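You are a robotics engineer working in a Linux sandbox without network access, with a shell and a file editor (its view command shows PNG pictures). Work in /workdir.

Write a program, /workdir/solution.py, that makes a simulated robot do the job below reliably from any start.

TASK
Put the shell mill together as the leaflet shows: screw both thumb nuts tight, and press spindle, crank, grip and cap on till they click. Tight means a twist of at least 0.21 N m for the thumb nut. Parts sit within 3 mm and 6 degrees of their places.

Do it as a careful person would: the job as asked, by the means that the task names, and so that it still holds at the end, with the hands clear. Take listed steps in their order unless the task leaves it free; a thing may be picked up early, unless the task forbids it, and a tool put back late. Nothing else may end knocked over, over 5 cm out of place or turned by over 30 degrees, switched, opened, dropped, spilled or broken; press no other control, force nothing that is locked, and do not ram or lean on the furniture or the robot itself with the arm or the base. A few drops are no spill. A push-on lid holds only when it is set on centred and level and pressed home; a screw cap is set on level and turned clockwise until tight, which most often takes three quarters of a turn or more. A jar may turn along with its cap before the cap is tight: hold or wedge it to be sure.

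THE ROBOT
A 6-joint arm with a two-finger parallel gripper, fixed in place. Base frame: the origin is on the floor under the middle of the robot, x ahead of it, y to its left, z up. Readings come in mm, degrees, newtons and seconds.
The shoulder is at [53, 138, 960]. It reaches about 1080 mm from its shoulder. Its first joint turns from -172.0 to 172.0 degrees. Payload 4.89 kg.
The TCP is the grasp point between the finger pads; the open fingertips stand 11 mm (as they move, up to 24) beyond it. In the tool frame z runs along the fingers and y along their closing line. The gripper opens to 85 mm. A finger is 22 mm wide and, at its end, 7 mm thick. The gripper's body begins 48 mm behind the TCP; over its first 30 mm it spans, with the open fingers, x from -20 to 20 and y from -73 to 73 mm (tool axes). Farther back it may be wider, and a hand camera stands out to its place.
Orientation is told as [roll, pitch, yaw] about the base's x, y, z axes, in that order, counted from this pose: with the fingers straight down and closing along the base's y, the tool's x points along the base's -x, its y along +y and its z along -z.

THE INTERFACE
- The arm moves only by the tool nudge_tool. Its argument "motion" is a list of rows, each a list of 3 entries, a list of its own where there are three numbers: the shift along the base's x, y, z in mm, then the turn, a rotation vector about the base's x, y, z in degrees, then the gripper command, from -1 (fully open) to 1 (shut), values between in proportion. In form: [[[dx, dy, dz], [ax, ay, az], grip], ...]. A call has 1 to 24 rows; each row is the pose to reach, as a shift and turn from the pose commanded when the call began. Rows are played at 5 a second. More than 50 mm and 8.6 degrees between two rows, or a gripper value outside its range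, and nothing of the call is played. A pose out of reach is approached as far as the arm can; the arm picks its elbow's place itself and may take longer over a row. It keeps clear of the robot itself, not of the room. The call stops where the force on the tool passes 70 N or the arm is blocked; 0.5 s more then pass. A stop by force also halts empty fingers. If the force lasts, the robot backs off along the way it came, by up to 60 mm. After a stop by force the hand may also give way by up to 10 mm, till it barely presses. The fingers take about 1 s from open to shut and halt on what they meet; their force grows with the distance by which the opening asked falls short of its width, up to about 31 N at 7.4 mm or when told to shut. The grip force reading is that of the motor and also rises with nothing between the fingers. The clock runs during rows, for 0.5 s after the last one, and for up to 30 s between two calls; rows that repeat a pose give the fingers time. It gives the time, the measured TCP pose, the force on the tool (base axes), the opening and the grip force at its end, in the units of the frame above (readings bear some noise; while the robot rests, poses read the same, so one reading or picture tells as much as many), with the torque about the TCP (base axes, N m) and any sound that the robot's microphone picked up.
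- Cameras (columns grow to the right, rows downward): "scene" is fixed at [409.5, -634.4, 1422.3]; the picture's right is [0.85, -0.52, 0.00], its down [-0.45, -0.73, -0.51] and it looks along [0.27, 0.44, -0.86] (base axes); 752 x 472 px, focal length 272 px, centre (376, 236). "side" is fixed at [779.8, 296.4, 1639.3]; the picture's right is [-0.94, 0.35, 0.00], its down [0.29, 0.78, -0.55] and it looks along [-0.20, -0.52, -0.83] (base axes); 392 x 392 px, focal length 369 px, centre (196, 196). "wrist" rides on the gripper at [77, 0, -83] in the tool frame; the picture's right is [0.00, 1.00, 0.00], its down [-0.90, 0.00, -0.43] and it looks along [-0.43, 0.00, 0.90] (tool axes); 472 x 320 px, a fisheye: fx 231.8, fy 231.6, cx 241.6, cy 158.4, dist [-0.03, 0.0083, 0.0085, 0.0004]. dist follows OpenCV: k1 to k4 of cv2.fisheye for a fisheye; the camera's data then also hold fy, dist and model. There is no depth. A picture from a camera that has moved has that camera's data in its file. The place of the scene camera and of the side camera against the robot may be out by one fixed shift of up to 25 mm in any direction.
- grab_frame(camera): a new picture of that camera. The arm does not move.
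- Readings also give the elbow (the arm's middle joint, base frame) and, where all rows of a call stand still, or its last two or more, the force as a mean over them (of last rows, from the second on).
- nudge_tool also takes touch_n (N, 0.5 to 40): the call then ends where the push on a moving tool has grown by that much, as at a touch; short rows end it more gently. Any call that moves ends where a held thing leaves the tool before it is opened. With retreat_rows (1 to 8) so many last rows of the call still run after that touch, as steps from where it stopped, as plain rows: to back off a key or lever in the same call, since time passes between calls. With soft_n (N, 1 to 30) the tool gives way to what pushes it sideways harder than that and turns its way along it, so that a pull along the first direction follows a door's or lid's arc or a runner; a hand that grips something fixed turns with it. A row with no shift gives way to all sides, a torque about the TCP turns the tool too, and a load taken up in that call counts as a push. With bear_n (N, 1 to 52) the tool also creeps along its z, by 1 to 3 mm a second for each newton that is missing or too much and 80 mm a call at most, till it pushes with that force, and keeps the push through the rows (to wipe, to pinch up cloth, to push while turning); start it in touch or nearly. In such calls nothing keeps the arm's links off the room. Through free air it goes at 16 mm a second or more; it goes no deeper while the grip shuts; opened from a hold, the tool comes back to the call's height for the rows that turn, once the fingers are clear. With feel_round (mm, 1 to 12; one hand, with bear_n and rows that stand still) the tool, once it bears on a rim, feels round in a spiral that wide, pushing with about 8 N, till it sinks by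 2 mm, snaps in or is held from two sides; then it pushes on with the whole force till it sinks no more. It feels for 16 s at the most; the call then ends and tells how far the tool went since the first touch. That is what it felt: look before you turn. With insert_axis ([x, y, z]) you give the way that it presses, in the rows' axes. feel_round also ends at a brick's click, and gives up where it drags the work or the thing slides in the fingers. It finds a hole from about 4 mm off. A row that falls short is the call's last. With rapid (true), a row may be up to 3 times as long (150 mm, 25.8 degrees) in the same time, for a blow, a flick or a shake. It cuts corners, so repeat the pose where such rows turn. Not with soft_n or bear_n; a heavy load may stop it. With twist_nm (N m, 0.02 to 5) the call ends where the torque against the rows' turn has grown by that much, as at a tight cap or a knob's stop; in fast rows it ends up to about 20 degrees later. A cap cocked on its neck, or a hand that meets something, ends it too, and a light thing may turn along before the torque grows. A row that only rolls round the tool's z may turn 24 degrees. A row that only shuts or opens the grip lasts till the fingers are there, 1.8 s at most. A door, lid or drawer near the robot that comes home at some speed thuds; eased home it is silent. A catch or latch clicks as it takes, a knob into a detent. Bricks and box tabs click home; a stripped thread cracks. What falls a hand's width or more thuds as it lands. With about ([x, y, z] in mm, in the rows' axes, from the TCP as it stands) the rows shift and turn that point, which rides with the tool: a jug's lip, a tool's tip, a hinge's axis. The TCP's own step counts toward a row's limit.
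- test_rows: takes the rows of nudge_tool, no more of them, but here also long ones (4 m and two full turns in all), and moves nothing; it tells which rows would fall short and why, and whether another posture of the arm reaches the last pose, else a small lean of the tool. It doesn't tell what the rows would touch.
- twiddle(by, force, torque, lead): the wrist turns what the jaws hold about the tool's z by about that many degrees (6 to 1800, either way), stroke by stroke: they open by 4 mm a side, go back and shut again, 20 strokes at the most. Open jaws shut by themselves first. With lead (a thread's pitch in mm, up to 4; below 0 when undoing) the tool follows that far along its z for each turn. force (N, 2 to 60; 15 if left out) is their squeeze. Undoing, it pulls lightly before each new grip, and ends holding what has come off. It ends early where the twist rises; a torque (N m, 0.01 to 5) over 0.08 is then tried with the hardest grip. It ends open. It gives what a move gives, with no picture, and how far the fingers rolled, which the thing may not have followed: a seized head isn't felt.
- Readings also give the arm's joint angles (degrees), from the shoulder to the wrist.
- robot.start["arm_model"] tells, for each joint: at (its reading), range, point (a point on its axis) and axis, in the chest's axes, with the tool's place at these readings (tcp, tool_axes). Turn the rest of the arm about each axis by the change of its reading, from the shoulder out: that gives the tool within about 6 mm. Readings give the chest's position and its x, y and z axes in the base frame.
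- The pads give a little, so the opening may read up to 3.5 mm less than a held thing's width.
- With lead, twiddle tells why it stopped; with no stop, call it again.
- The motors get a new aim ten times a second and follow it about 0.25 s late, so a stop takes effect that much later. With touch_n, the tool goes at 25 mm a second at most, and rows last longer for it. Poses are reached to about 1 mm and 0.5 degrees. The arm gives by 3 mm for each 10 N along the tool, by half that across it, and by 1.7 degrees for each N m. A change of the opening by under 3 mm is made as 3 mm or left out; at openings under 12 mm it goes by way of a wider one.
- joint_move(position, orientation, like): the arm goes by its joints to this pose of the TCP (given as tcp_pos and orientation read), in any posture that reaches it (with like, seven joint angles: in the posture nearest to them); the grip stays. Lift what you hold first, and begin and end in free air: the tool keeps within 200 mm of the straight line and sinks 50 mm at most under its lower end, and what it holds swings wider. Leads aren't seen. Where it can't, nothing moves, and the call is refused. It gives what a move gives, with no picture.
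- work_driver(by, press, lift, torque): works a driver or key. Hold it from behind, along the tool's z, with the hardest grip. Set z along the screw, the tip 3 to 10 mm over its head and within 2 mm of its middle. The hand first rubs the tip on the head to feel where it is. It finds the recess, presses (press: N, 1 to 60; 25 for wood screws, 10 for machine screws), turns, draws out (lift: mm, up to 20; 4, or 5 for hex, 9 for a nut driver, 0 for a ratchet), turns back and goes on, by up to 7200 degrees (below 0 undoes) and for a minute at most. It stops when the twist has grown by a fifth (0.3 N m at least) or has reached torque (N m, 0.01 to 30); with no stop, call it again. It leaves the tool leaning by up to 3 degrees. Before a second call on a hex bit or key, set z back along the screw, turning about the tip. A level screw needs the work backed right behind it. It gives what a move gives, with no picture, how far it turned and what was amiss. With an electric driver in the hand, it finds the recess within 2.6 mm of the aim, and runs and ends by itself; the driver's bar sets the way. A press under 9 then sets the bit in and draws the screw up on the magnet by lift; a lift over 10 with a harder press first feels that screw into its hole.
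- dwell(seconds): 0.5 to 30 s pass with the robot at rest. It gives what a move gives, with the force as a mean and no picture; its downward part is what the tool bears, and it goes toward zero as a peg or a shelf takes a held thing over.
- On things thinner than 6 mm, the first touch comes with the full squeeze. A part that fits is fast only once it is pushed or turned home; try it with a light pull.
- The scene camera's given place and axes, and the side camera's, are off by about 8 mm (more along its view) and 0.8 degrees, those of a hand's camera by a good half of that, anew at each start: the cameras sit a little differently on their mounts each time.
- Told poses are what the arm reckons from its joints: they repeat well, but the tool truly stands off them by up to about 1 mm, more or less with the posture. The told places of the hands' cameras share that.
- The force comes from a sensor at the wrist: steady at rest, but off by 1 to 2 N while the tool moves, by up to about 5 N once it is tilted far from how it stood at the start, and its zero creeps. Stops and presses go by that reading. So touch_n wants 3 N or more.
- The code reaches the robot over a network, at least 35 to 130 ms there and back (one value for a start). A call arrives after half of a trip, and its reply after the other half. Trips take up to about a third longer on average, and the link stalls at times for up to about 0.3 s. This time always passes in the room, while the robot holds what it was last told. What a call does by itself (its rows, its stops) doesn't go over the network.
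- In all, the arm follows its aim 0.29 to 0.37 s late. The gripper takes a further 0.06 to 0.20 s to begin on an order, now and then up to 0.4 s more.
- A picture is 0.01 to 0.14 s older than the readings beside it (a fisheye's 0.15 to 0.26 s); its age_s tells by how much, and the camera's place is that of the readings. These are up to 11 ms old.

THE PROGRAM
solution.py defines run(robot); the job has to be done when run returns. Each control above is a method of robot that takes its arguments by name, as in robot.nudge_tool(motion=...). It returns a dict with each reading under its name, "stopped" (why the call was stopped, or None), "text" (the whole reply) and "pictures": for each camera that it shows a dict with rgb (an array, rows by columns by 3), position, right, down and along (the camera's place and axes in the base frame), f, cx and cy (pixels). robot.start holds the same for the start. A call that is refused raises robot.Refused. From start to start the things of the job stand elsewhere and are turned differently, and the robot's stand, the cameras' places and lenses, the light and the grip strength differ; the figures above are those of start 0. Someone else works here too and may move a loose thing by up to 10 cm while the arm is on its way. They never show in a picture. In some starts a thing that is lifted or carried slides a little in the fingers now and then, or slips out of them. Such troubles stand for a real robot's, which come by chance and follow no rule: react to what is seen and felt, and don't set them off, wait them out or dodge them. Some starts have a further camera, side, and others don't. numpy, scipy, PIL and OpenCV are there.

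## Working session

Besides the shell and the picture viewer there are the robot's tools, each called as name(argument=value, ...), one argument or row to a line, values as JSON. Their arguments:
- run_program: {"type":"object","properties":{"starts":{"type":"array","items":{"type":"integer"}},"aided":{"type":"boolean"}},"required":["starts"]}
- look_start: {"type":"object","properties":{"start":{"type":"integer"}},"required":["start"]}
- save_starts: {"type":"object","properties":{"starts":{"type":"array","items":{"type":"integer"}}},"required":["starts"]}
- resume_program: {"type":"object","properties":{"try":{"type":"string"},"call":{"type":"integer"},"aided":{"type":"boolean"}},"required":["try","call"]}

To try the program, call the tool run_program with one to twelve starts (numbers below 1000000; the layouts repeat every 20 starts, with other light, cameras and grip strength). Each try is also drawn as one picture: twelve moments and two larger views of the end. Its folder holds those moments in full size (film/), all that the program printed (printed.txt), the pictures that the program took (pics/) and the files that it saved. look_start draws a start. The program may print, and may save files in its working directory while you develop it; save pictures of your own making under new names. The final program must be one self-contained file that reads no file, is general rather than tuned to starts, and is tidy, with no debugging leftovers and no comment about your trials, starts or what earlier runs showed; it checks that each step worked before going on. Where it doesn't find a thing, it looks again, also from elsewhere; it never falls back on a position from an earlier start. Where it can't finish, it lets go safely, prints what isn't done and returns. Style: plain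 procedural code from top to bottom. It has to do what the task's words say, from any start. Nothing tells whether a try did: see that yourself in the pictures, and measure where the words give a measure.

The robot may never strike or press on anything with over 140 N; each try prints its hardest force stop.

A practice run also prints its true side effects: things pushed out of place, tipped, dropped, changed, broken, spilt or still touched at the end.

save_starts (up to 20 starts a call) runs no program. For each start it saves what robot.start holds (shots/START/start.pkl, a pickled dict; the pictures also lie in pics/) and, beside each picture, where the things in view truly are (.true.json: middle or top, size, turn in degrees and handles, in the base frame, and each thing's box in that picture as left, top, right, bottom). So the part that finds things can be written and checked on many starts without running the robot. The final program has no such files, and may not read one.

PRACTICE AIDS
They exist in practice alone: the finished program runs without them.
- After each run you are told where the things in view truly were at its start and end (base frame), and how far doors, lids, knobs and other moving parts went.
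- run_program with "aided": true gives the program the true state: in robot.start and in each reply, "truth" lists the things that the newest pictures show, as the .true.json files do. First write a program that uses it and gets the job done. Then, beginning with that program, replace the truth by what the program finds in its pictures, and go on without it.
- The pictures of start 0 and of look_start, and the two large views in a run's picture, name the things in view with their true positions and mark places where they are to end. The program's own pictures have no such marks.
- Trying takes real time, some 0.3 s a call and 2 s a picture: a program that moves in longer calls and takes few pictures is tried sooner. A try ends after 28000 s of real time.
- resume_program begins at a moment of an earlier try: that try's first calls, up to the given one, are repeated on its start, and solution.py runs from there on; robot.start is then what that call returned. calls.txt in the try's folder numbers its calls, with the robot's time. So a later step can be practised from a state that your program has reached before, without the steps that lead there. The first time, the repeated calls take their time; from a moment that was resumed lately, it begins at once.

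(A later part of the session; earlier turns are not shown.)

run_program(
  starts=[80,83,84,85,86,89,90,94,95,99],
  aided=true,
)

```text
start 80: the program ran to its end; ended at 552 s after 271 calls; force stops 0; side effects: none; picture: runs/032_start80/film.png
truly, at the start (base frame, mm): mill drawer middle [698.0, 65.0, 775.0], turned -24.0 degrees; coil spring middle [531.0, -45.0, 756.0], turned -64.0 degrees; cone burr middle [493.0, -138.0, 764.0], turned 164.0 degrees; ring burr middle [891.0, -71.0, 751.0], turned 67.0 degrees; red hopper middle [460.0, -382.0, 773.0], turned -135.0 degrees; bridge bar middle [210.0, -409.0, 752.0], turned -62.0 degrees; blue spacer middle [355.0, -536.0, 762.0], turned 47.0 degrees; mill spindle middle [679.0, -184.0, 821.0], turned -135.0 degrees; thumb nut middle [432.0, -459.0, 757.0], turned -161.0 degrees; thumb nut middle [259.0, -284.0, 757.0], turned -122.0 degrees; crank arm middle [345.0, -265.0, 761.0], turned -87.0 degrees; crank grip middle [305.0, -397.0, 764.0], turned -146.0 degrees; spindle cap middle [818.0, -12.0, 749.0], turned 119.0 degrees; mill box middle [551.0, -255.0, 839.0], turned -135.0 degrees; white board middle [516.0, -219.0, 759.0], turned -135.0 degrees
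truly, at the end (base frame, mm): mill drawer middle [535.0, -237.0, 785.0], turned -135.0 degrees; coil spring middle [531.0, -45.0, 756.0], turned -64.0 degrees; cone burr middle [594.0, -71.0, 764.0], turned 172.0 degrees; ring burr middle [891.0, -71.0, 751.0], turned 67.0 degrees; red hopper middle [460.0, -382.0, 773.0], turned -135.0 degrees; bridge bar middle [210.0, -409.0, 752.0], turned -62.0 degrees; blue spacer middle [355.0, -536.0, 762.0], turned 47.0 degrees; mill spindle middle [558.0, -267.0, 833.0], turned 5.0 degrees; thumb nut middle [432.0, -459.0, 757.0], turned -161.0 degrees; thumb nut middle [259.0, -284.0, 757.0], turned -122.0 degrees; crank arm middle [345.0, -265.0, 761.0], turned -87.0 degrees; crank grip middle [309.0, -402.0, 764.0], turned -80.0 degrees; spindle cap middle [818.0, -12.0, 749.0], turned 119.0 degrees; mill box middle [551.0, -255.0, 839.0], turned -135.0 degrees; white board middle [516.0, -219.0, 759.0], turned -135.0 degrees; shell mill leaflet middle [754.0, -458.0, 873.0], turned -142.0 degrees
Gave up: Trouble('the spindle did not click'). Not done: spindle, spring, cone, ring, hopper, bar, left nut, right nut, spacer, crank, grip, cap.

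start 83: the program ran to its end; ended at 1840 s after 946 calls; force stops 0; side effects: sm hopper was dropped, not set down; sm bridge was dropped, not set down; sm spindle was dropped, not set down; picture: runs/032_start83/film.png
truly, at the start (base frame, mm): mill drawer middle [685.0, -13.0, 772.0], turned -143.0 degrees; coil spring middle [334.0, -187.0, 746.0], turned -45.0 degrees; cone burr middle [799.0, -157.0, 754.0], turned 162.0 degrees; ring burr middle [675.0, -188.0, 761.0], turned -135.0 degrees; red hopper middle [335.0, -488.0, 773.0], turned 35.0 degrees; bridge bar middle [311.0, -403.0, 755.0], turned -135.0 degrees; blue spacer middle [156.0, -530.0, 749.0], turned 132.0 degrees; mill spindle middle [608.0, -255.0, 821.0], turned -135.0 degrees; thumb nut middle [210.0, -555.0, 747.0], turned 62.0 degrees; thumb nut middle [233.0, -295.0, 753.0], turned -124.0 degrees; crank arm middle [235.0, -389.0, 761.0], turned -139.0 degrees; crank grip middle [155.0, -432.0, 764.0], turned -39.0 degrees; spindle cap middle [462.0, -180.0, 758.0], turned -50.0 degrees
truly, at the end (base frame, mm): mill drawer middle [465.0, -308.0, 785.0], turned -135.0 degrees; coil spring middle [482.0, -325.0, 833.0], turned -53.0 degrees; cone burr middle [481.0, -325.0, 853.0], turned 143.0 degrees; ring burr middle [482.0, -325.0, 851.0], turned 124.0 degrees; red hopper middle [482.0, -325.0, 877.0], turned -133.0 degrees; bridge bar middle [482.0, -326.0, 905.0], turned 44.0 degrees; blue spacer middle [481.0, -325.0, 922.0], turned -23.0 degrees; mill spindle middle [481.0, -325.0, 886.0], turned -30.0 degrees; thumb nut middle [518.0, -289.0, 924.0], turned -118.0 degrees; thumb nut middle [444.0, -362.0, 924.0], turned -9.0 degrees; crank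 arm middle [450.0, -359.0, 949.0], turned -133.0 degrees; crank grip middle [418.0, -392.0, 966.0], turned 68.0 degrees; spindle cap middle [481.0, -325.0, 955.0], turned -52.0 degrees; mill box middle [481.0, -325.0, 839.0], turned -135.0 degrees; shell mill leaflet middle [683.0, -510.0, 873.0], turned -142.0 degrees; white board middle [446.0, -290.0, 759.0], turned -135.0 degrees
The mill is put together.

start 84: the program ran to its end; ended at 1263 s after 694 calls; force stops 0; side effects: none; picture: runs/032_start84/film.png
truly, at the start (base frame, mm): mill drawer middle [757.0, 68.0, 772.0], turned 94.0 degrees; coil spring middle [482.0, -165.0, 756.0], turned 30.0 degrees; cone burr middle [434.0, -89.0, 760.0], turned 4.0 degrees; ring burr middle [879.0, -60.0, 751.0], turned -128.0 degrees; red hopper middle [478.0, -397.0, 773.0], turned -158.0 degrees; bridge bar middle [382.0, -332.0, 755.0], turned -135.0 degrees; blue spacer middle [419.0, -460.0, 762.0], turned 1.0 degrees; mill spindle middle [679.0, -184.0, 821.0], turned -135.0 degrees; thumb nut middle [328.0, -501.0, 757.0], turned 158.0 degrees; thumb nut middle [278.0, -459.0, 757.0], turned -4.0 degrees; crank arm middle [350.0, -259.0, 761.0], turned 79.0 degrees; crank grip middle [195.0, -350.0, 763.0], turned -161.0 degrees; spindle cap middle [842.0, -22.0, 749.0], turned -34.0 degrees; mill box middle [551.0, -255.0, 839.0], turned -135.0 degrees; white board middle [516.0, -219.0, 759.0], turned -135.0 degrees; shell mill leaflet middle [781.0, -389.0, 873.0], turned -136.0 degrees
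truly, at the end (base frame, mm): mill drawer middle [535.0, -237.0, 785.0], turned -135.0 degrees; coil spring middle [547.0, -71.0, 756.0], turned 49.0 degrees; cone burr middle [604.0, -14.0, 764.0], turned 9.0 degrees; ring burr middle [879.0, -60.0, 751.0], turned -128.0 degrees; red hopper middle [478.0, -398.0, 773.0], turned -158.0 degrees; bridge bar middle [382.0, -332.0, 755.0], turned -135.0 degrees; blue spacer middle [419.0, -460.0, 762.0], turned 1.0 degrees; mill spindle middle [728.0, -25.0, 755.0], turned 46.0 degrees; thumb nut middle [328.0, -501.0, 757.0], turned 158.0 degrees; thumb nut middle [278.0, -459.0, 757.0], turned -4.0 degrees; crank arm middle [350.0, -259.0, 761.0], turned 79.0 degrees; crank grip middle [194.0, -349.0, 763.0], turned -162.0 degrees; spindle cap middle [842.0, -22.0, 749.0], turned -34.0 degrees; mill box middle [551.0, -255.0, 839.0], turned -135.0 degrees; white board middle [516.0, -219.0, 759.0], turned -135.0 degrees; shell mill leaflet middle [781.0, -389.0, 873.0], turned -136.0 degrees
Gave up: Trouble('the spindle could not be turned the right way up'). Not done: spindle, spring, cone, ring, hopper, bar, left nut, right nut, spacer, crank, grip, cap.

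start 85: the program ran to its end; ended at 528 s after 239 calls; force stops 0; side effects: none; picture: runs/032_start85/film.png
truly, at the start (base frame, mm): mill drawer middle [674.0, -18.0, 773.0], turned 125.0 degrees; coil spring middle [431.0, -94.0, 746.0], turned -147.0 degrees; cone burr middle [399.0, -199.0, 764.0], turned -74.0 degrees; ring burr middle [808.0, -122.0, 751.0], turned -8.0 degrees; red hopper middle [272.0, -596.0, 773.0], turned -24.0 degrees; bridge bar middle [315.0, -385.0, 755.0], turned 40.0 degrees; blue spacer middle [228.0, -415.0, 762.0], turned -33.0 degrees; mill spindle middle [608.0, -255.0, 821.0], turned -135.0 degrees; thumb nut middle [190.0, -526.0, 752.0], turned -39.0 degrees; thumb nut middle [238.0, -496.0, 757.0], turned -18.0 degrees; crank arm middle [272.0, -343.0, 765.0], turned -135.0 degrees; crank grip middle [108.0, -419.0, 760.0], turned 143.0 degrees; spindle cap middle [752.0, -180.0, 758.0], turned 126.0 degrees; mill box middle [481.0, -325.0, 839.0], turned -135.0 degrees; white board middle [445.0, -290.0, 759.0], turned -135.0 degrees; shell mill leaflet middle [673.0, -519.0, 873.0], turned -128.0 degrees
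truly, at the end (base frame, mm): mill drawer middle [464.0, -308.0, 785.0], turned -135.0 degrees; coil spring middle [431.0, -94.0, 746.0], turned -147.0 degrees; cone burr middle [489.0, -130.0, 764.0], turned -52.0 degrees; ring burr middle [808.0, -122.0, 751.0], turned -8.0 degrees; red hopper middle [272.0, -596.0, 773.0], turned -24.0 degrees; bridge bar middle [580.0, -107.0, 755.0], turned 135.0 degrees; blue spacer middle [228.0, -415.0, 762.0], turned -33.0 degrees; mill spindle middle [364.0, -417.0, 755.0], turned 14.0 degrees; thumb nut middle [190.0, -526.0, 752.0], turned -38.0 degrees; thumb nut middle [238.0, -496.0, 757.0], turned -18.0 degrees; crank arm middle [272.0, -343.0, 765.0], turned -135.0 degrees; crank grip middle [108.0, -417.0, 759.0], turned 132.0 degrees; spindle cap middle [752.0, -180.0, 758.0], turned 126.0 degrees; mill box middle [481.0, -325.0, 839.0], turned -135.0 degrees; white board middle [445.0, -290.0, 759.0], turned -135.0 degrees; shell mill leaflet middle [673.0, -519.0, 873.0], turned -128.0 degrees
Gave up: Lost('the spindle is not where it was seen'). Not done: spindle, spring, cone, ring, hopper, bar, left nut, right nut, spacer, crank, grip, cap.

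start 86: the program ran to its end; ended at 1257 s after 643 calls; force stops 0; side effects: none; picture: runs/032_start86/film.png
truly, at the start (base frame, mm): mill drawer middle [699.0, -106.0, 775.0], turned -135.0 degrees; coil spring middle [564.0, -146.0, 756.0], turned 100.0 degrees; cone burr middle [491.0, -233.0, 764.0], turned 63.0 degrees; ring burr middle [763.0, -23.0, 756.0], turned -49.0 degrees; red hopper middle [467.0, -513.0, 773.0], turned -151.0 degrees; bridge bar middle [384.0, -473.0, 755.0], turned 48.0 degrees; blue spacer middle [303.0, -535.0, 762.0], turned -37.0 degrees; mill spindle middle [714.0, -290.0, 821.0], turned -135.0 degrees; thumb nut middle [397.0, -576.0, 757.0], turned -26.0 degrees; thumb nut middle [341.0, -435.0, 757.0], turned 32.0 degrees; crank arm middle [312.0, -359.0, 756.0], turned -153.0 degrees; crank grip middle [416.0, -634.0, 764.0], turned -150.0 degrees; spindle cap middle [883.0, -147.0, 749.0], turned -141.0 degrees
truly, at the end (base frame, mm): mill drawer middle [569.0, -344.0, 785.0], turned -135.0 degrees; coil spring middle [564.0, -146.0, 756.0], turned 100.0 degrees; cone burr middle [776.0, -213.0, 764.0], turned 97.0 degrees; ring burr middle [763.0, -23.0, 756.0], turned -49.0 degrees; red hopper middle [467.0, -513.0, 773.0], turned -151.0 degrees; bridge bar middle [384.0, -473.0, 755.0], turned 48.0 degrees; blue spacer middle [303.0, -535.0, 762.0], turned -37.0 degrees; mill spindle middle [710.0, -122.0, 755.0], turned -105.0 degrees; thumb nut middle [397.0, -576.0, 757.0], turned -26.0 degrees; thumb nut middle [341.0, -435.0, 757.0], turned 32.0 degrees; crank arm middle [310.0, -358.0, 755.0], turned -152.0 degrees; crank grip middle [416.0, -634.0, 764.0], turned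 -150.0 degrees; spindle cap middle [883.0, -147.0, 749.0], turned -141.0 degrees; mill box middle [587.0, -361.0, 839.0], turned -135.0 degrees; white board middle [551.0, -325.0, 759.0], turned -135.0 degrees
Gave up: Trouble('the spindle could not be turned the right way up'). Not done: spindle, spring, cone, ring, hopper, bar, left nut, right nut, spacer, crank, grip, cap.

start 89: the program ran to its end; ended at 1485 s after 741 calls; force stops 0; side effects: none; picture: runs/032_start89/film.png
truly, at the start (base frame, mm): mill drawer middle [629.0, -35.0, 775.0], turned -135.0 degrees; coil spring middle [633.0, -372.0, 746.0], turned -39.0 degrees; cone burr middle [444.0, -106.0, 764.0], turned 78.0 degrees; ring burr middle [787.0, -139.0, 761.0], turned 4.0 degrees; red hopper middle [404.0, -460.0, 773.0], turned -119.0 degrees; bridge bar middle [346.0, -355.0, 755.0], turned -135.0 degrees; blue spacer middle [158.0, -448.0, 749.0], turned -53.0 degrees; mill spindle middle [643.0, -219.0, 821.0], turned -135.0 degrees; thumb nut middle [212.0, -342.0, 757.0], turned 171.0 degrees; thumb nut middle [299.0, -575.0, 747.0], turned 134.0 degrees; crank arm middle [307.0, -308.0, 765.0], turned -135.0 degrees; crank grip middle [232.0, -390.0, 764.0], turned 126.0 degrees; spindle cap middle [503.0, -53.0, 758.0], turned -94.0 degrees
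truly, at the end (base frame, mm): mill drawer middle [499.0, -274.0, 785.0], turned -135.0 degrees; coil spring middle [516.0, -290.0, 833.0], turned -150.0 degrees; cone burr middle [516.0, -290.0, 853.0], turned 68.0 degrees; ring burr middle [516.0, -290.0, 851.0], turned -79.0 degrees; red hopper middle [515.0, -290.0, 877.0], turned 172.0 degrees; bridge bar middle [517.0, -290.0, 905.0], turned -135.0 degrees; blue spacer middle [516.0, -290.0, 922.0], turned 67.0 degrees; mill spindle middle [516.0, -290.0, 886.0], turned -147.0 degrees; thumb nut middle [553.0, -253.0, 924.0], turned -40.0 degrees; thumb nut middle [480.0, -327.0, 924.0], turned 128.0 degrees; crank arm middle [484.0, -322.0, 949.0], turned -135.0 degrees; crank grip middle [451.0, -355.0, 966.0], turned 162.0 degrees; spindle cap middle [516.0, -290.0, 955.0], turned -114.0 degrees; mill box middle [516.0, -290.0, 839.0], turned -135.0 degrees; white board middle [481.0, -255.0, 759.0], turned -135.0 degrees; shell mill leaflet middle [702.0, -536.0, 873.0], turned -140.0 degrees
The mill is put together.

start 90: the program ran to its end; ended at 311 s after 137 calls; force stops 0; side effects: none; picture: runs/032_start90/film.png
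truly, at the start (base frame, mm): mill drawer middle [837.0, -254.0, 770.0], turned -106.0 degrees; coil spring middle [593.0, -215.0, 756.0], turned -12.0 degrees; cone burr middle [692.0, -293.0, 764.0], turned 114.0 degrees; ring burr middle [645.0, -170.0, 761.0], turned -22.0 degrees; red hopper middle [445.0, -668.0, 773.0], turned -94.0 degrees; bridge bar middle [282.0, -619.0, 755.0], turned -161.0 degrees; blue spacer middle [135.0, -637.0, 749.0], turned -42.0 degrees; mill spindle middle [643.0, -431.0, 821.0], turned -135.0 degrees; thumb nut middle [355.0, -764.0, 757.0], turned -33.0 degrees; thumb nut middle [301.0, -721.0, 757.0], turned 142.0 degrees; crank arm middle [253.0, -504.0, 758.0], turned -92.0 degrees; crank grip middle [381.0, -567.0, 764.0], turned -4.0 degrees; spindle cap middle [461.0, -346.0, 758.0], turned 164.0 degrees
truly, at the end (base frame, mm): mill drawer middle [499.0, -485.0, 785.0], turned -135.0 degrees; coil spring middle [593.0, -215.0, 756.0], turned -12.0 degrees; cone burr middle [692.0, -293.0, 764.0], turned 114.0 degrees; ring burr middle [645.0, -170.0, 761.0], turned -22.0 degrees; red hopper middle [445.0, -668.0, 773.0], turned -94.0 degrees; bridge bar middle [282.0, -619.0, 755.0], turned -161.0 degrees; blue spacer middle [135.0, -637.0, 749.0], turned -42.0 degrees; mill spindle middle [540.0, -489.0, 925.0], turned -134.0 degrees; thumb nut middle [355.0, -764.0, 757.0], turned -33.0 degrees; thumb nut middle [301.0, -721.0, 757.0], turned 142.0 degrees; crank arm middle [253.0, -504.0, 758.0], turned -92.0 degrees; crank grip middle [381.0, -567.0, 764.0], turned -4.0 degrees; spindle cap middle [525.0, -309.0, 758.0], turned 163.0 degrees; mill box middle [516.0, -502.0, 839.0], turned -135.0 degrees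; shell mill leaflet middle [697.0, -668.0, 873.0], turned -134.0 degrees; white board middle [481.0, -467.0, 759.0], turned -135.0 degrees
Gave up: Trouble('the fingers have no room at the spindle'). Not done: spindle, spring, cone, ring, hopper, bar, left nut, right nut, spacer, crank, grip, cap.

start 94: the program ran to its end; ended at 560 s after 217 calls; force stops 0; side effects: none; picture: runs/032_start94/film.png
truly, at the start (base frame, mm): mill drawer middle [798.0, 12.0, 773.0], turned -110.0 degrees; coil spring middle [696.0, -441.0, 746.0], turned 179.0 degrees; cone burr middle [598.0, -93.0, 764.0], turned -19.0 degrees; ring burr middle [896.0, -59.0, 751.0], turned 139.0 degrees; red hopper middle [534.0, -508.0, 773.0], turned 20.0 degrees; bridge bar middle [452.0, -403.0, 755.0], turned -135.0 degrees; blue spacer middle [309.0, -424.0, 762.0], turned 55.0 degrees; mill spindle middle [749.0, -255.0, 821.0], turned -135.0 degrees; thumb nut middle [390.0, -496.0, 757.0], turned 12.0 degrees; thumb nut middle [331.0, -525.0, 752.0], turned -52.0 degrees; crank arm middle [361.0, -359.0, 759.0], turned -33.0 degrees; crank grip middle [352.0, -635.0, 754.0], turned 132.0 degrees; spindle cap middle [635.0, -55.0, 758.0], turned -151.0 degrees; mill box middle [622.0, -325.0, 839.0], turned -135.0 degrees; white board middle [587.0, -290.0, 759.0], turned -135.0 degrees
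truly, at the end (base frame, mm): mill drawer middle [487.0, -131.0, 767.0], turned -125.0 degrees; coil spring middle [696.0, -441.0, 746.0], turned 179.0 degrees; cone burr middle [598.0, -93.0, 764.0], turned -19.0 degrees; ring burr middle [896.0, -59.0, 751.0], turned 139.0 degrees; red hopper middle [534.0, -508.0, 773.0], turned 20.0 degrees; bridge bar middle [452.0, -403.0, 755.0], turned -135.0 degrees; blue spacer middle [309.0, -424.0, 762.0], turned 55.0 degrees; mill spindle middle [749.0, -255.0, 821.0], turned -135.0 degrees; thumb nut middle [390.0, -496.0, 757.0], turned 12.0 degrees; thumb nut middle [331.0, -525.0, 752.0], turned -52.0 degrees; crank arm middle [361.0, -359.0, 759.0], turned -33.0 degrees; crank grip middle [352.0, -635.0, 754.0], turned 132.0 degrees; spindle cap middle [635.0, -55.0, 758.0], turned -151.0 degrees
Gave up: Lost('the drawer is not where it was seen'). Not done: drawer, spindle, spring, cone, ring, hopper, bar, left nut, right nut, spacer, crank, grip, cap.

start 95: the program ran to its end; ended at 1227 s after 659 calls; force stops 0; side effects: none; picture: runs/032_start95/film.png
truly, at the start (base frame, mm): mill drawer middle [694.0, -45.0, 774.0], turned 138.0 degrees; coil spring middle [440.0, -255.0, 756.0], turned 144.0 degrees; cone burr middle [520.0, -178.0, 764.0], turned -66.0 degrees; ring burr middle [877.0, -184.0, 751.0], turned -138.0 degrees; red hopper middle [441.0, -546.0, 773.0], turned -135.0 degrees; bridge bar middle [382.0, -474.0, 755.0], turned -135.0 degrees; blue spacer middle [223.0, -484.0, 762.0], turned 59.0 degrees; mill spindle middle [679.0, -325.0, 821.0], turned -135.0 degrees; thumb nut middle [368.0, -581.0, 757.0], turned -117.0 degrees; thumb nut middle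 [268.0, -603.0, 752.0], turned 166.0 degrees; crank arm middle [343.0, -414.0, 765.0], turned -135.0 degrees; crank grip middle [285.0, -682.0, 754.0], turned 163.0 degrees; spindle cap middle [618.0, -130.0, 758.0], turned 78.0 degrees
truly, at the end (base frame, mm): mill drawer middle [535.0, -378.0, 785.0], turned -135.0 degrees; coil spring middle [584.0, -201.0, 756.0], turned 152.0 degrees; cone burr middle [520.0, -178.0, 764.0], turned -66.0 degrees; ring burr middle [877.0, -184.0, 751.0], turned -138.0 degrees; red hopper middle [441.0, -546.0, 773.0], turned -135.0 degrees; bridge bar middle [382.0, -474.0, 755.0], turned -135.0 degrees; blue spacer middle [223.0, -484.0, 762.0], turned 59.0 degrees; mill spindle middle [719.0, -200.0, 755.0], turned -104.0 degrees; thumb nut middle [368.0, -581.0, 757.0], turned -117.0 degrees; thumb nut middle [268.0, -604.0, 752.0], turned 168.0 degrees; crank arm middle [343.0, -414.0, 765.0], turned -135.0 degrees; crank grip middle [285.0, -682.0, 754.0], turned 163.0 degrees; spindle cap middle [618.0, -130.0, 758.0], turned 78.0 degrees; mill box middle [551.0, -396.0, 839.0], turned -135.0 degrees; white board middle [516.0, -361.0, 759.0], turned -135.0 degrees; shell mill leaflet middle [806.0, -498.0, 873.0], turned -131.0 degrees
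Gave up: Trouble('the spindle could not be turned the right way up'). Not done: spindle, spring, cone, ring, hopper, bar, left nut, right nut, spacer, crank, grip, cap.

start 99: the program ran to its end; ended at 1193 s after 641 calls; force stops 0; side effects: none; picture: runs/032_start99/film.png
truly, at the start (base frame, mm): mill drawer middle [634.0, -23.0, 775.0], turned -159.0 degrees; coil spring middle [753.0, -290.0, 746.0], turned 127.0 degrees; cone burr middle [721.0, -156.0, 764.0], turned -40.0 degrees; ring burr middle [494.0, -126.0, 761.0], turned -92.0 degrees; red hopper middle [440.0, -520.0, 773.0], turned 55.0 degrees; bridge bar middle [321.0, -420.0, 755.0], turned 116.0 degrees; blue spacer middle [194.0, -431.0, 762.0], turned 2.0 degrees; mill spindle middle [643.0, -290.0, 821.0], turned -135.0 degrees; thumb nut middle [322.0, -617.0, 757.0], turned -179.0 degrees; thumb nut middle [260.0, -462.0, 757.0], turned 171.0 degrees; crank arm middle [364.0, -565.0, 761.0], turned -49.0 degrees; crank grip middle [232.0, -613.0, 754.0], turned -107.0 degrees; spindle cap middle [839.0, -129.0, 749.0], turned 135.0 degrees; mill box middle [516.0, -361.0, 839.0], turned -135.0 degrees; white board middle [481.0, -325.0, 759.0], turned -135.0 degrees; shell mill leaflet middle [692.0, -585.0, 873.0], turned -135.0 degrees
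truly, at the end (base frame, mm): mill drawer middle [499.0, -344.0, 785.0], turned -135.0 degrees; coil spring middle [753.0, -290.0, 746.0], turned 127.0 degrees; cone burr middle [721.0, -156.0, 764.0], turned -40.0 degrees; ring burr middle [494.0, -126.0, 761.0], turned -92.0 degrees; red hopper middle [440.0, -520.0, 773.0], turned 55.0 degrees; bridge bar middle [321.0, -420.0, 755.0], turned 115.0 degrees; blue spacer middle [194.0, -431.0, 762.0], turned 2.0 degrees; mill spindle middle [640.0, -190.0, 755.0], turned 45.0 degrees; thumb nut middle [322.0, -617.0, 757.0], turned -180.0 degrees; thumb nut middle [260.0, -462.0, 757.0], turned 171.0 degrees; crank arm middle [364.0, -565.0, 761.0], turned -49.0 degrees; crank grip middle [232.0, -613.0, 754.0], turned -107.0 degrees; spindle cap middle [839.0, -129.0, 749.0], turned 135.0 degrees; mill box middle [516.0, -361.0, 839.0], turned -135.0 degrees; white board middle [481.0, -325.0, 759.0], turned -135.0 degrees; shell mill leaflet middle [692.0, -585.0, 873.0], turned -135.0 degrees
Gave up: Trouble('the spindle could not be turned the right way up'). Not done: spindle, spring, cone, ring, hopper, bar, left nut, right nut, spacer, crank, grip, cap.
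```

```bash
cd /workdir; ./rep.sh 32 | grep -v "set down\|check drawer\|HEARD thud\|'dropped'" | sed 's/ax \[[^]]*\] //g; s/tilt [0-9.]* yaw [-0-9.]* \[(/[(/' | cut -c1-140
```

```text
== start80 Gave up: Trouble('the spindle did not click'). Not done: spindle, spring, cone, ring, hopper, bar, left nut, right nut, spacer, c
   95 set DROP spindle 4 13 [-88.8 25.7 146.1] [('spindle', [-160.9, -8.6, 5.1], 90, 161.0)]
   140 TROUBLE Trouble('the spindle did not click')
   150 examine spindle [-261.8 -123.7 4.5] tilt 88.8 yaw -120.0 [0.7 0.73] gap -0.5 TRUTH-off [ 8.8 18.5 -0.9] tilt 90
   169 TROUBLE Trouble('the spindle did not click')
   179 examine spindle [-259. -118.3 4.6] tilt 89.0 yaw -120.3 [0.62 0.63] gap -0.4 TRUTH-off [14.2 27.3 -0.9] tilt 90
   198 TROUBLE Trouble('the spindle did not click')
   208 examine spindle [-263.6 -110.5 7.7] tilt 91.6 yaw 58.6 [0.47 0.45] gap -1.2 TRUTH-off [21.1 25.2 -0.7] tilt 90
   210 examine spindle [-258.7 -116.4 5.1] tilt 90.6 yaw 59.3 [0.54 0.51 0.63] gap -1.3 TRUTH-off [16.9 30.7 0.6] tilt 90
   217 TROUBLE Trouble('the spindle could not be gripped')
   221 examine spindle [-236.2 -113. 8.8] tilt 93.2 yaw 54.0 [0.12 0.15] gap -4.1 TRUTH-off [-108.5 1.4 0.2] tilt 90
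   221 TROUBLE Lost('the spindle is not where it was seen')
   264 stopped in row 3: the held thing left the tool; the commanded pose is now the measured one
   265 TROUBLE Trouble('the spindle did not click')
== start83 The mill is put together. 
   38 examine spring [ 6.5 -200.3 -9.9] tilt 0.0 yaw -0.5 [0.87 0.65] gap 0.1 TRUTH-off [ 0.5 -2.7 -1. ] tilt 0
   93 set DROP spindle 6 13 [-66.9 20.2 189.2] [('spindle', [-164.8, -138.5, 4.1], 90, 148.0)]
   151 TROUBLE Trouble('the spindle did not click')
   177 examine spindle [-242. -143.3 5. ] tilt 88.9 yaw -120.3 [0.88 0.86] gap -0.1 TRUTH-off [ 0.6 -1.3 -2.2] tilt 90
   185 stopped in row 6: the held thing left the tool; the commanded pose is now the measured one
   185 TROUBLE Trouble('stopped in row 6: the held thing left the tool; the commanded pose is now the measured one')
   229 TROUBLE Trouble('the spindle did not click')
   239 examine spindle [-231.8 -123.8 7.6] tilt 91.2 yaw 60.0 [0.7 0.75] gap -0.3 TRUTH-off [ 4.7 4.6 -2.1] tilt 90
   294 stopped in row 6: the held thing left the tool; the commanded pose is now the measured one
   294 TROUBLE Trouble('the spindle did not come up')
   352 TROUBLE Trouble('the spindle did not click')
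   362 examine spindle [-228.8 -120.1 5. ] tilt 89.7 yaw -120.5 [0.78 0.8 ] gap -0.0 TRUTH-off [ 3.1 3.6 -1.3] tilt 90
   397 on spindle -5.5 probes 8
   401 check spindle 0.27 0.4 1.0 TRUTH-off [ 0.4 -1.8 0.1] tilt 0
   482 set DROP ring 3 12 [-182.4 31.4 94.6] [('ring', [-183.7, 29.1, 10.1], 0, -145.0)]
   517 mill [0.2 0.8 0. ] tilt 0.0 yaw 0.1 False 0.46
   534 examine hopper [218.6 12.7 0.1] tilt 0.0 yaw -0.1 [0.87 0.76] gap 0.1 TRUTH-off [ 0.8 -2.4 -1. ] tilt 0
   536 TROUBLE Trouble('the hopper has moved')
   540 examine hopper [191.4 14.9 25.1] tilt 59.0 yaw -36.6 [0.23 0.24] gap 0.8 TRUTH-off [-74.9 13.4 -14.9] tilt 0
   540 TROUBLE Lost('the hopper is not where it was seen')
   558 examine hopper [134.8 22.8 0.4] tilt 0.0 yaw -1.0 [0.89 0.79] gap 0.4 TRUTH-off [-0.2 -2.5 -1.3] tilt 0
   568 set DROP hopper 10 13 [ 28.5 8.6 228.6] [('hopper', [60.2, -4.4, 109.1], 45, -68.0)]
   617 set DROP bar 21 27 [ 41.9 -30.1 223.9] [('bar', [125.3, -48.3, 4.1], 180, -82.0)]
   626 examine bar [124.8 -45.5 0.1] tilt 0.0 yaw -126.8 [0.69 0.86] gap 0.1 TRUTH-off [ 0.5 -2.8 -1. ] tilt 180
   680 examine nut [ 155.4 -190.5 -2.1] tilt 52.9 yaw 89.9 [0.74 0.67] gap -0.0 TRUTH-off [ 0.1 -2.7 -1.2] tilt 52
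   704 stopped in row 9: the held thing left the tool; the commanded pose is now the measured one
   704 TROUBLE Trouble('stopped in row 9: the held thing left the tool; the commanded pose is now the measured one')
   739 examine spacer [364. -83.5 -0.1] tilt 89.5 yaw 177.2 [0.62 0.65] gap -0.0 TRUTH-off [-0.1 -2.6 -1.9] tilt 90
   808 check crank 0.49 2.8 2.6 TRUTH-off [0.4 0. 0.1] tilt 0
   816 examine grip [ 310. -134.2 10.1] tilt 78.5 yaw 100.6 [0.85 0.84] gap -0.7 TRUTH-off [-0.4 -2.6 -1. ] tilt 80
   832 examine grip [ 162.2 -110. 0.1] tilt 0.0 yaw -1.8 [0.85 0.74] gap 0.1 TRUTH-off [ 0.5 -2.7 -1. ] tilt 0
   842 set DROP grip 6 10 [112.5 -33.4 204.9] [('grip', [226.4, -59.0, 13.1], 79, -67.0)]
   899 on grip 2.5 probes 1
   910 check grip 0.65 4.4 1.2 TRUTH-off [0.3 1.1 0.1] tilt 0
   918 examine cap [ -86.9 -117.3 0.1] tilt 0.0 yaw 7.9 [0.64 0.82] gap 0.1 TRUTH-off [ 0.7 -2.2 -1.5] tilt 0
== start84 Gave up: Trouble('the spindle could not be turned the right way up'). Not done: spindle, spring, cone, ring, hopper, bar, left nu
   110 set DROP spindle 8 13 [-32.8 9.9 195.4] [('spindle', [-153.9, -5.7, 5.1], 90, -43.0)]
   211 TROUBLE Trouble('the spindle could not be turned the right way up')
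   307 TROUBLE Trouble('the spindle could not be turned the right way up')
   403 TROUBLE Trouble('the spindle could not be turned the right way up')
   499 TROUBLE Trouble('the spindle could not be turned the right way up')
   595 TROUBLE Trouble('the spindle could not be turned the right way up')
   599 examine spindle [-285.4 -105.2 -0.6] tilt 88.1 yaw -89.0 [0.63 0.67] gap -5.6 TRUTH-off [ 1. -0.1 3.4] tilt 90
   693 TROUBLE Trouble('the spindle could not be turned the right way up')
== start85 Gave up: Lost('the spindle is not where it was seen'). Not done: spindle, spring, cone, ring, hopper, bar, left nut, right nut, s
   93 set DROP spindle 10 13 [-15.9 7.4 164.9] [('spindle', [105.1, -96.8, 12.9], 83, 62.0)]
   102 examine spindle [ 94.5 -166.2 0.8] tilt 90.0 yaw 90.2 [0.72 0.54] gap -4.4 TRUTH-off [ 0.9 -1.8 12.2] tilt 83
   104 examine spindle [ 94.6 -165.7 0.5] tilt 90.1 yaw 84.4 [0.7 0.56 0.58] gap -4.9 TRUTH-off [ 1. -2.2 12.6] tilt 83
   107 examine spindle [ 93.5 -165.7 3.4] tilt 87.3 yaw -96.0 [0.26 0.55 0.54 0.63] gap -1.6 TRUTH-off [ 3.5 -2.3 6.2] tilt 83
   112 TROUBLE Trouble('the spindle could not be gripped')
   116 examine spindle [ 95.4 -165.4 -2.2] tilt 90.5 yaw 82.4 [0.68 0.56] gap -8.5 TRUTH-off [-0.9 -2.4 15.7] tilt 83
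   118 examine spindle [ 95.1 -164.3 1.3] tilt 90.2 yaw 84.0 [0.35 0.56 0.68] gap -4.3 TRUTH-off [ 0.7 -3.6 11.9] tilt 83
   120 examine spindle [ 94.9 -164.2 1.1] tilt 90.0 yaw 115.5 [0.3 0.56 0.66 0.52] gap -4.0 TRUTH-off [ 0.9 -3.8 11.8] tilt 83
   140 examine spindle [ 69.9 -164.4 9.3] tilt 91.8 yaw 87.6 [0.18 0.22] gap -0.0 TRUTH-off [-53.7 -51.7 -2.3] tilt 90
   140 TROUBLE Lost('the spindle is not where it was seen')
   199 stopped in row 7: the held thing left the tool; the commanded pose is now the measured one
   199 TROUBLE Trouble('the spindle did not come up')
   208 examine spindle [185.6 -66.3 -25.1] tilt 18.1 yaw 58.3 [0.69 0.15] gap -26.1 TRUTH-off [ 37.8 30.2 -37.5] tilt 90
   210 examine spindle [185.4 -66.4 -25.1] tilt 18.2 yaw 58.3 [0.72 0.15 0.13] gap -26.1 TRUTH-off [ 37.9 30.2 -37.5] tilt 90
   210 TROUBLE Lost('the spindle is not where it was seen')
   230 TROUBLE Trouble('the spindle has moved')
   234 examine spindle [205.3 -72.6 11.7] tilt 93.4 yaw 68.0 [0.05 0.05] gap -1.6 TRUTH-off [-82.6 -12.4 -2.6] tilt 90
   234 TROUBLE Lost('the spindle is not where it was seen')
== start86 Gave up: Trouble('the spindle could not be turned the right way up'). Not done: spindle, spring, cone, ring, hopper, bar, left nu
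   93 set DROP spindle 10 13 [-17.3 6.4 165.3] [('spindle', [109.0, -107.8, 4.7], 90, -144.0)]
   194 TROUBLE Trouble('the spindle could not be turned the right way up')
   230 examine spindle [-219.1 -145. 11.5] tilt 92.7 yaw 119.8 [0.75 0.94] gap -0.0 TRUTH-off [-0.2 -0. -3.5] tilt 90
   290 TROUBLE Trouble('the spindle could not be turned the right way up')
   386 TROUBLE Trouble('the spindle could not be turned the right way up')
   429 stopped in row 7: the held thing left the tool; the commanded pose is now the measured one
   429 TROUBLE Trouble('the spindle did not come up')
   544 TROUBLE Trouble('the spindle could not be turned the right way up')
   642 TROUBLE Trouble('the spindle could not be turned the right way up')
== start89 The mill is put together. 
   104 set DROP spring 9 11 [ -0.8 9. 229. ] [('spring', [-20.8, 191.5, -2.0], 90, 98.0)]
   167 stopped in row 6: the held thing left the tool; the commanded pose is now the measured one
   167 TROUBLE Trouble('stopped in row 6: the held thing left the tool; the commanded pose is now the measured one')
   222 stopped in row 6: the held thing left the tool; the commanded pose is now the measured one
   222 TROUBLE Trouble('the cone did not come up')
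   231 examine cone [ 15.7 -10. 126. ] tilt 154.7 yaw 143.9 [0.63 0.31] gap 96.9 TRUTH-off [ -90.7 -174.7 -99.2] tilt 0
   233 examine cone [ 15.4 -3.2 124.2] tilt 129.2 yaw -136.5 [0.45 0.34 0.5 ] gap 99.9 TRUTH-off [ -87.3 -170.4 -101.3] tilt 0
   236 examine cone [12.3 -1.5 98.8] tilt 16.3 yaw 69.6 [0.26 0.34 0.48 0.48] gap 94.4 TRUTH-off [ -90.8 -175.9 -98.3] tilt 0
   236 TROUBLE Lost('the cone is not where it was seen')
   263 slid 3.6 0 0.57 0.46
   291 set DROP ring 3 12 [-232. 67.6 86.1] [('ring', [-227.4, 64.4, 11.0], 0, 11.0)]
   378 set DROP bar 6 10 [ 76.7 -33.4 199.4] [('bar', [85.0, -97.1, 5.0], 180, -79.0)]
   423 set DROP left nut 4 14 [ 164.5 -126.4 104.6] [('nut', [147.2, -95.8, 7.0], 180, -17.0), ('nut', [356.7, 46.9, -3.0], 
   496 on right nut 5.0 probes 3
   518 set DROP spacer 12 20 [153.8 -55.9 157.6] [('spacer', [155.8, 3.2, 9.0], 90, 34.0)]
   566 stopped in row 5: the held thing left the tool; the commanded pose is now the measured one
   566 TROUBLE Trouble('stopped in row 5: the held thing left the tool; the commanded pose is now the measured one')
   655 stopped in row 5: the held thing left the tool; the commanded pose is now the measured one
   657 set DROP grip 8 15 [ 215.7 -111. 101.2] [('grip', [247.7, -56.3, 14.0], 80, -171.0)]
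== start90 Gave up: Trouble('the fingers have no room at the spindle'). Not done: spindle, spring, cone, ring, hopper, bar, left nut, right 
   95 set DROP spindle 9 13 [-26.7 7.7 187.2] [('spindle', [-27.1, 7.5, 174.7], 0, -134.0)]
   106 TROUBLE Trouble('the fingers have no room at the spindle')
   112 TROUBLE Trouble('the fingers have no room at the spindle')
   118 TROUBLE Trouble('the fingers have no room at the spindle')
   124 TROUBLE Trouble('the fingers have no room at the spindle')
   130 TROUBLE Trouble('the fingers have no room at the spindle')
   136 TROUBLE Trouble('the fingers have no room at the spindle')
== start94 Gave up: Lost('the drawer is not where it was seen'). Not done: drawer, spindle, spring, cone, ring, hopper, bar, left nut, right
   49 set DROP drawer 10 14 [ -23.4 -133.6 87.7] [('drawer', [-40.8, -232.7, 17.1], 11, -125.0)]
   72 examine drawer [ -41. -231.4 -5.1] tilt 5.2 yaw 9.9 [0.59 0.48] gap -2.1 TRUTH-off [ 0.7 0.7 -2.7] tilt 11
   74 examine drawer [ -40.9 -229.7 -5. ] tilt 6.6 yaw 10.7 [0.54 0.51 0.55] gap -1.5 TRUTH-off [ 0.4 -0.4 -2.8] tilt 11
   76 TROUBLE Lost('the drawer is not where it was seen')
   95 examine drawer [ -40.7 -233. -1.6] tilt 3.6 yaw 9.7 [0.55 0.59] gap -0.5 TRUTH-off [ 0.6 1.4 -6.3] tilt 11
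   100 TROUBLE Lost('the drawer is not where it was seen')
   127 TROUBLE Lost('the drawer is not where it was seen')
   145 examine drawer [ -42. -233.7 -0.9] tilt 4.6 yaw 8.5 [0.52 0.54] gap 0.6 TRUTH-off [ 2.1 2.5 -7. ] tilt 11
   150 TROUBLE Lost('the drawer is not where it was seen')
   176 TROUBLE Lost('the drawer is not where it was seen')
   194 examine drawer [493.5 191.3 -10.1] tilt 0.0 yaw 40.0 [0.27 0.32] gap -0.1 TRUTH-off [-534.2 -424.2 2.2] tilt 11
   196 examine drawer [493.1 190.6 -10.1] tilt 0.0 yaw 40.6 [0.24 0.31 0.24] gap -0.1 TRUTH-off [-533.7 -423.5 2.2] tilt 11
   198 examine drawer [491.6 189.8 -10. ] tilt 0.0 yaw 40.8 [0.24 0.34 0.27 0.25] gap -0.0 TRUTH-off [-532.3 -422.7 2.1] tilt 11
   198 TROUBLE Lost('the drawer is not where it was seen')
== start95 Gave up: Trouble('the spindle could not be turned the right way up'). Not done: spindle, spring, cone, ring, hopper, bar, left nu
   61 stopped in row 7: the held thing left the tool; the commanded pose is now the measured one
   61 TROUBLE Trouble('the drawer did not come up')
   123 set DROP spindle 10 13 [-14.9 4.9 165.3] [('spindle', [11.2, -31.7, 127.9], 32, -157.0)]
   228 TROUBLE Trouble('the spindle could not be turned the right way up')
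   255 stopped in row 6: the held thing left the tool; the commanded pose is now the measured one
   255 TROUBLE Trouble('the spindle did not come up')
   342 examine spindle [-296.5 40.7 5.6] tilt 90.5 yaw -60.9 [0.75 0.66] gap -0.5 TRUTH-off [ 6.9 2.9 -0.2] tilt 90
   370 TROUBLE Trouble('the spindle could not be turned the right way up')
   466 TROUBLE Trouble('the spindle could not be turned the right way up')
   562 TROUBLE Trouble('the spindle could not be turned the right way up')
   658 TROUBLE Trouble('the spindle could not be turned the right way up')
== start99 Gave up: Trouble('the spindle could not be turned the right way up'). Not done: spindle, spring, cone, ring, hopper, bar, left nu
   77 set DROP spindle 5 13 [-74.1 22.2 174.9] [('spindle', [-73.3, 96.0, 19.3], 88, -143.0)]
   86 examine spindle [-110.8 29.2 4.8] tilt 93.9 yaw 83.2 [0.5 0.59] gap -4.2 TRUTH-off [-1.4 1.3 2.3] tilt 97
   105 examine spindle [-201.9 -106.3 5.2] tilt 90.6 yaw 89.8 [0.62 0.69] gap -1.3 TRUTH-off [-5.9 0.9 -0.2] tilt 90
   137 examine spindle [-200.5 -105.4 5.3] tilt 91.1 yaw 91.2 [0.62 0.66] gap -2.5 TRUTH-off [-5.5 1.4 0.4] tilt 90
   153 examine spindle [-200.8 -105.2 4.6] tilt 90.7 yaw 90.7 [0.67 0.68] gap -2.2 TRUTH-off [-4.4 1.2 0.6] tilt 90
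   181 TROUBLE Trouble('the spindle could not be turned the right way up')
   277 TROUBLE Trouble('the spindle could not be turned the right way up')
   281 examine spindle [-201.6 -105.3 5.7] tilt 90.7 yaw 89.9 [0.6 0.71] gap -1.0 TRUTH-off [-5.4 0.6 -0.5] tilt 90
   373 TROUBLE Trouble('the spindle could not be turned the right way up')
   425 examine spindle [-200.8 -107. 6.6] tilt 90.6 yaw 90.2 [0.59 0.63] gap -0.0 TRUTH-off [-6.5 1.5 -1.5] tilt 90
   427 examine spindle [-200.7 -106.2 4.9] tilt 87.2 yaw -89.7 [0.58 0.55 0.65] gap -0.0 TRUTH-off [-6.3 0.8 -4.1] tilt 90
   434 TROUBLE Trouble('the spindle could not be gripped')
   470 examine spindle [-203.2 -105.4 6.7] tilt 91.8 yaw 90.8 [0.63 0.66] gap -2.8 TRUTH-off [-5.4 0.7 -0.2] tilt 90
   525 stopped in row 7: the held thing left the tool; the commanded pose is now the measured one
   525 TROUBLE Trouble('the spindle did not come up')
   640 TROUBLE Trouble('the spindle could not be turned the right way up')
```

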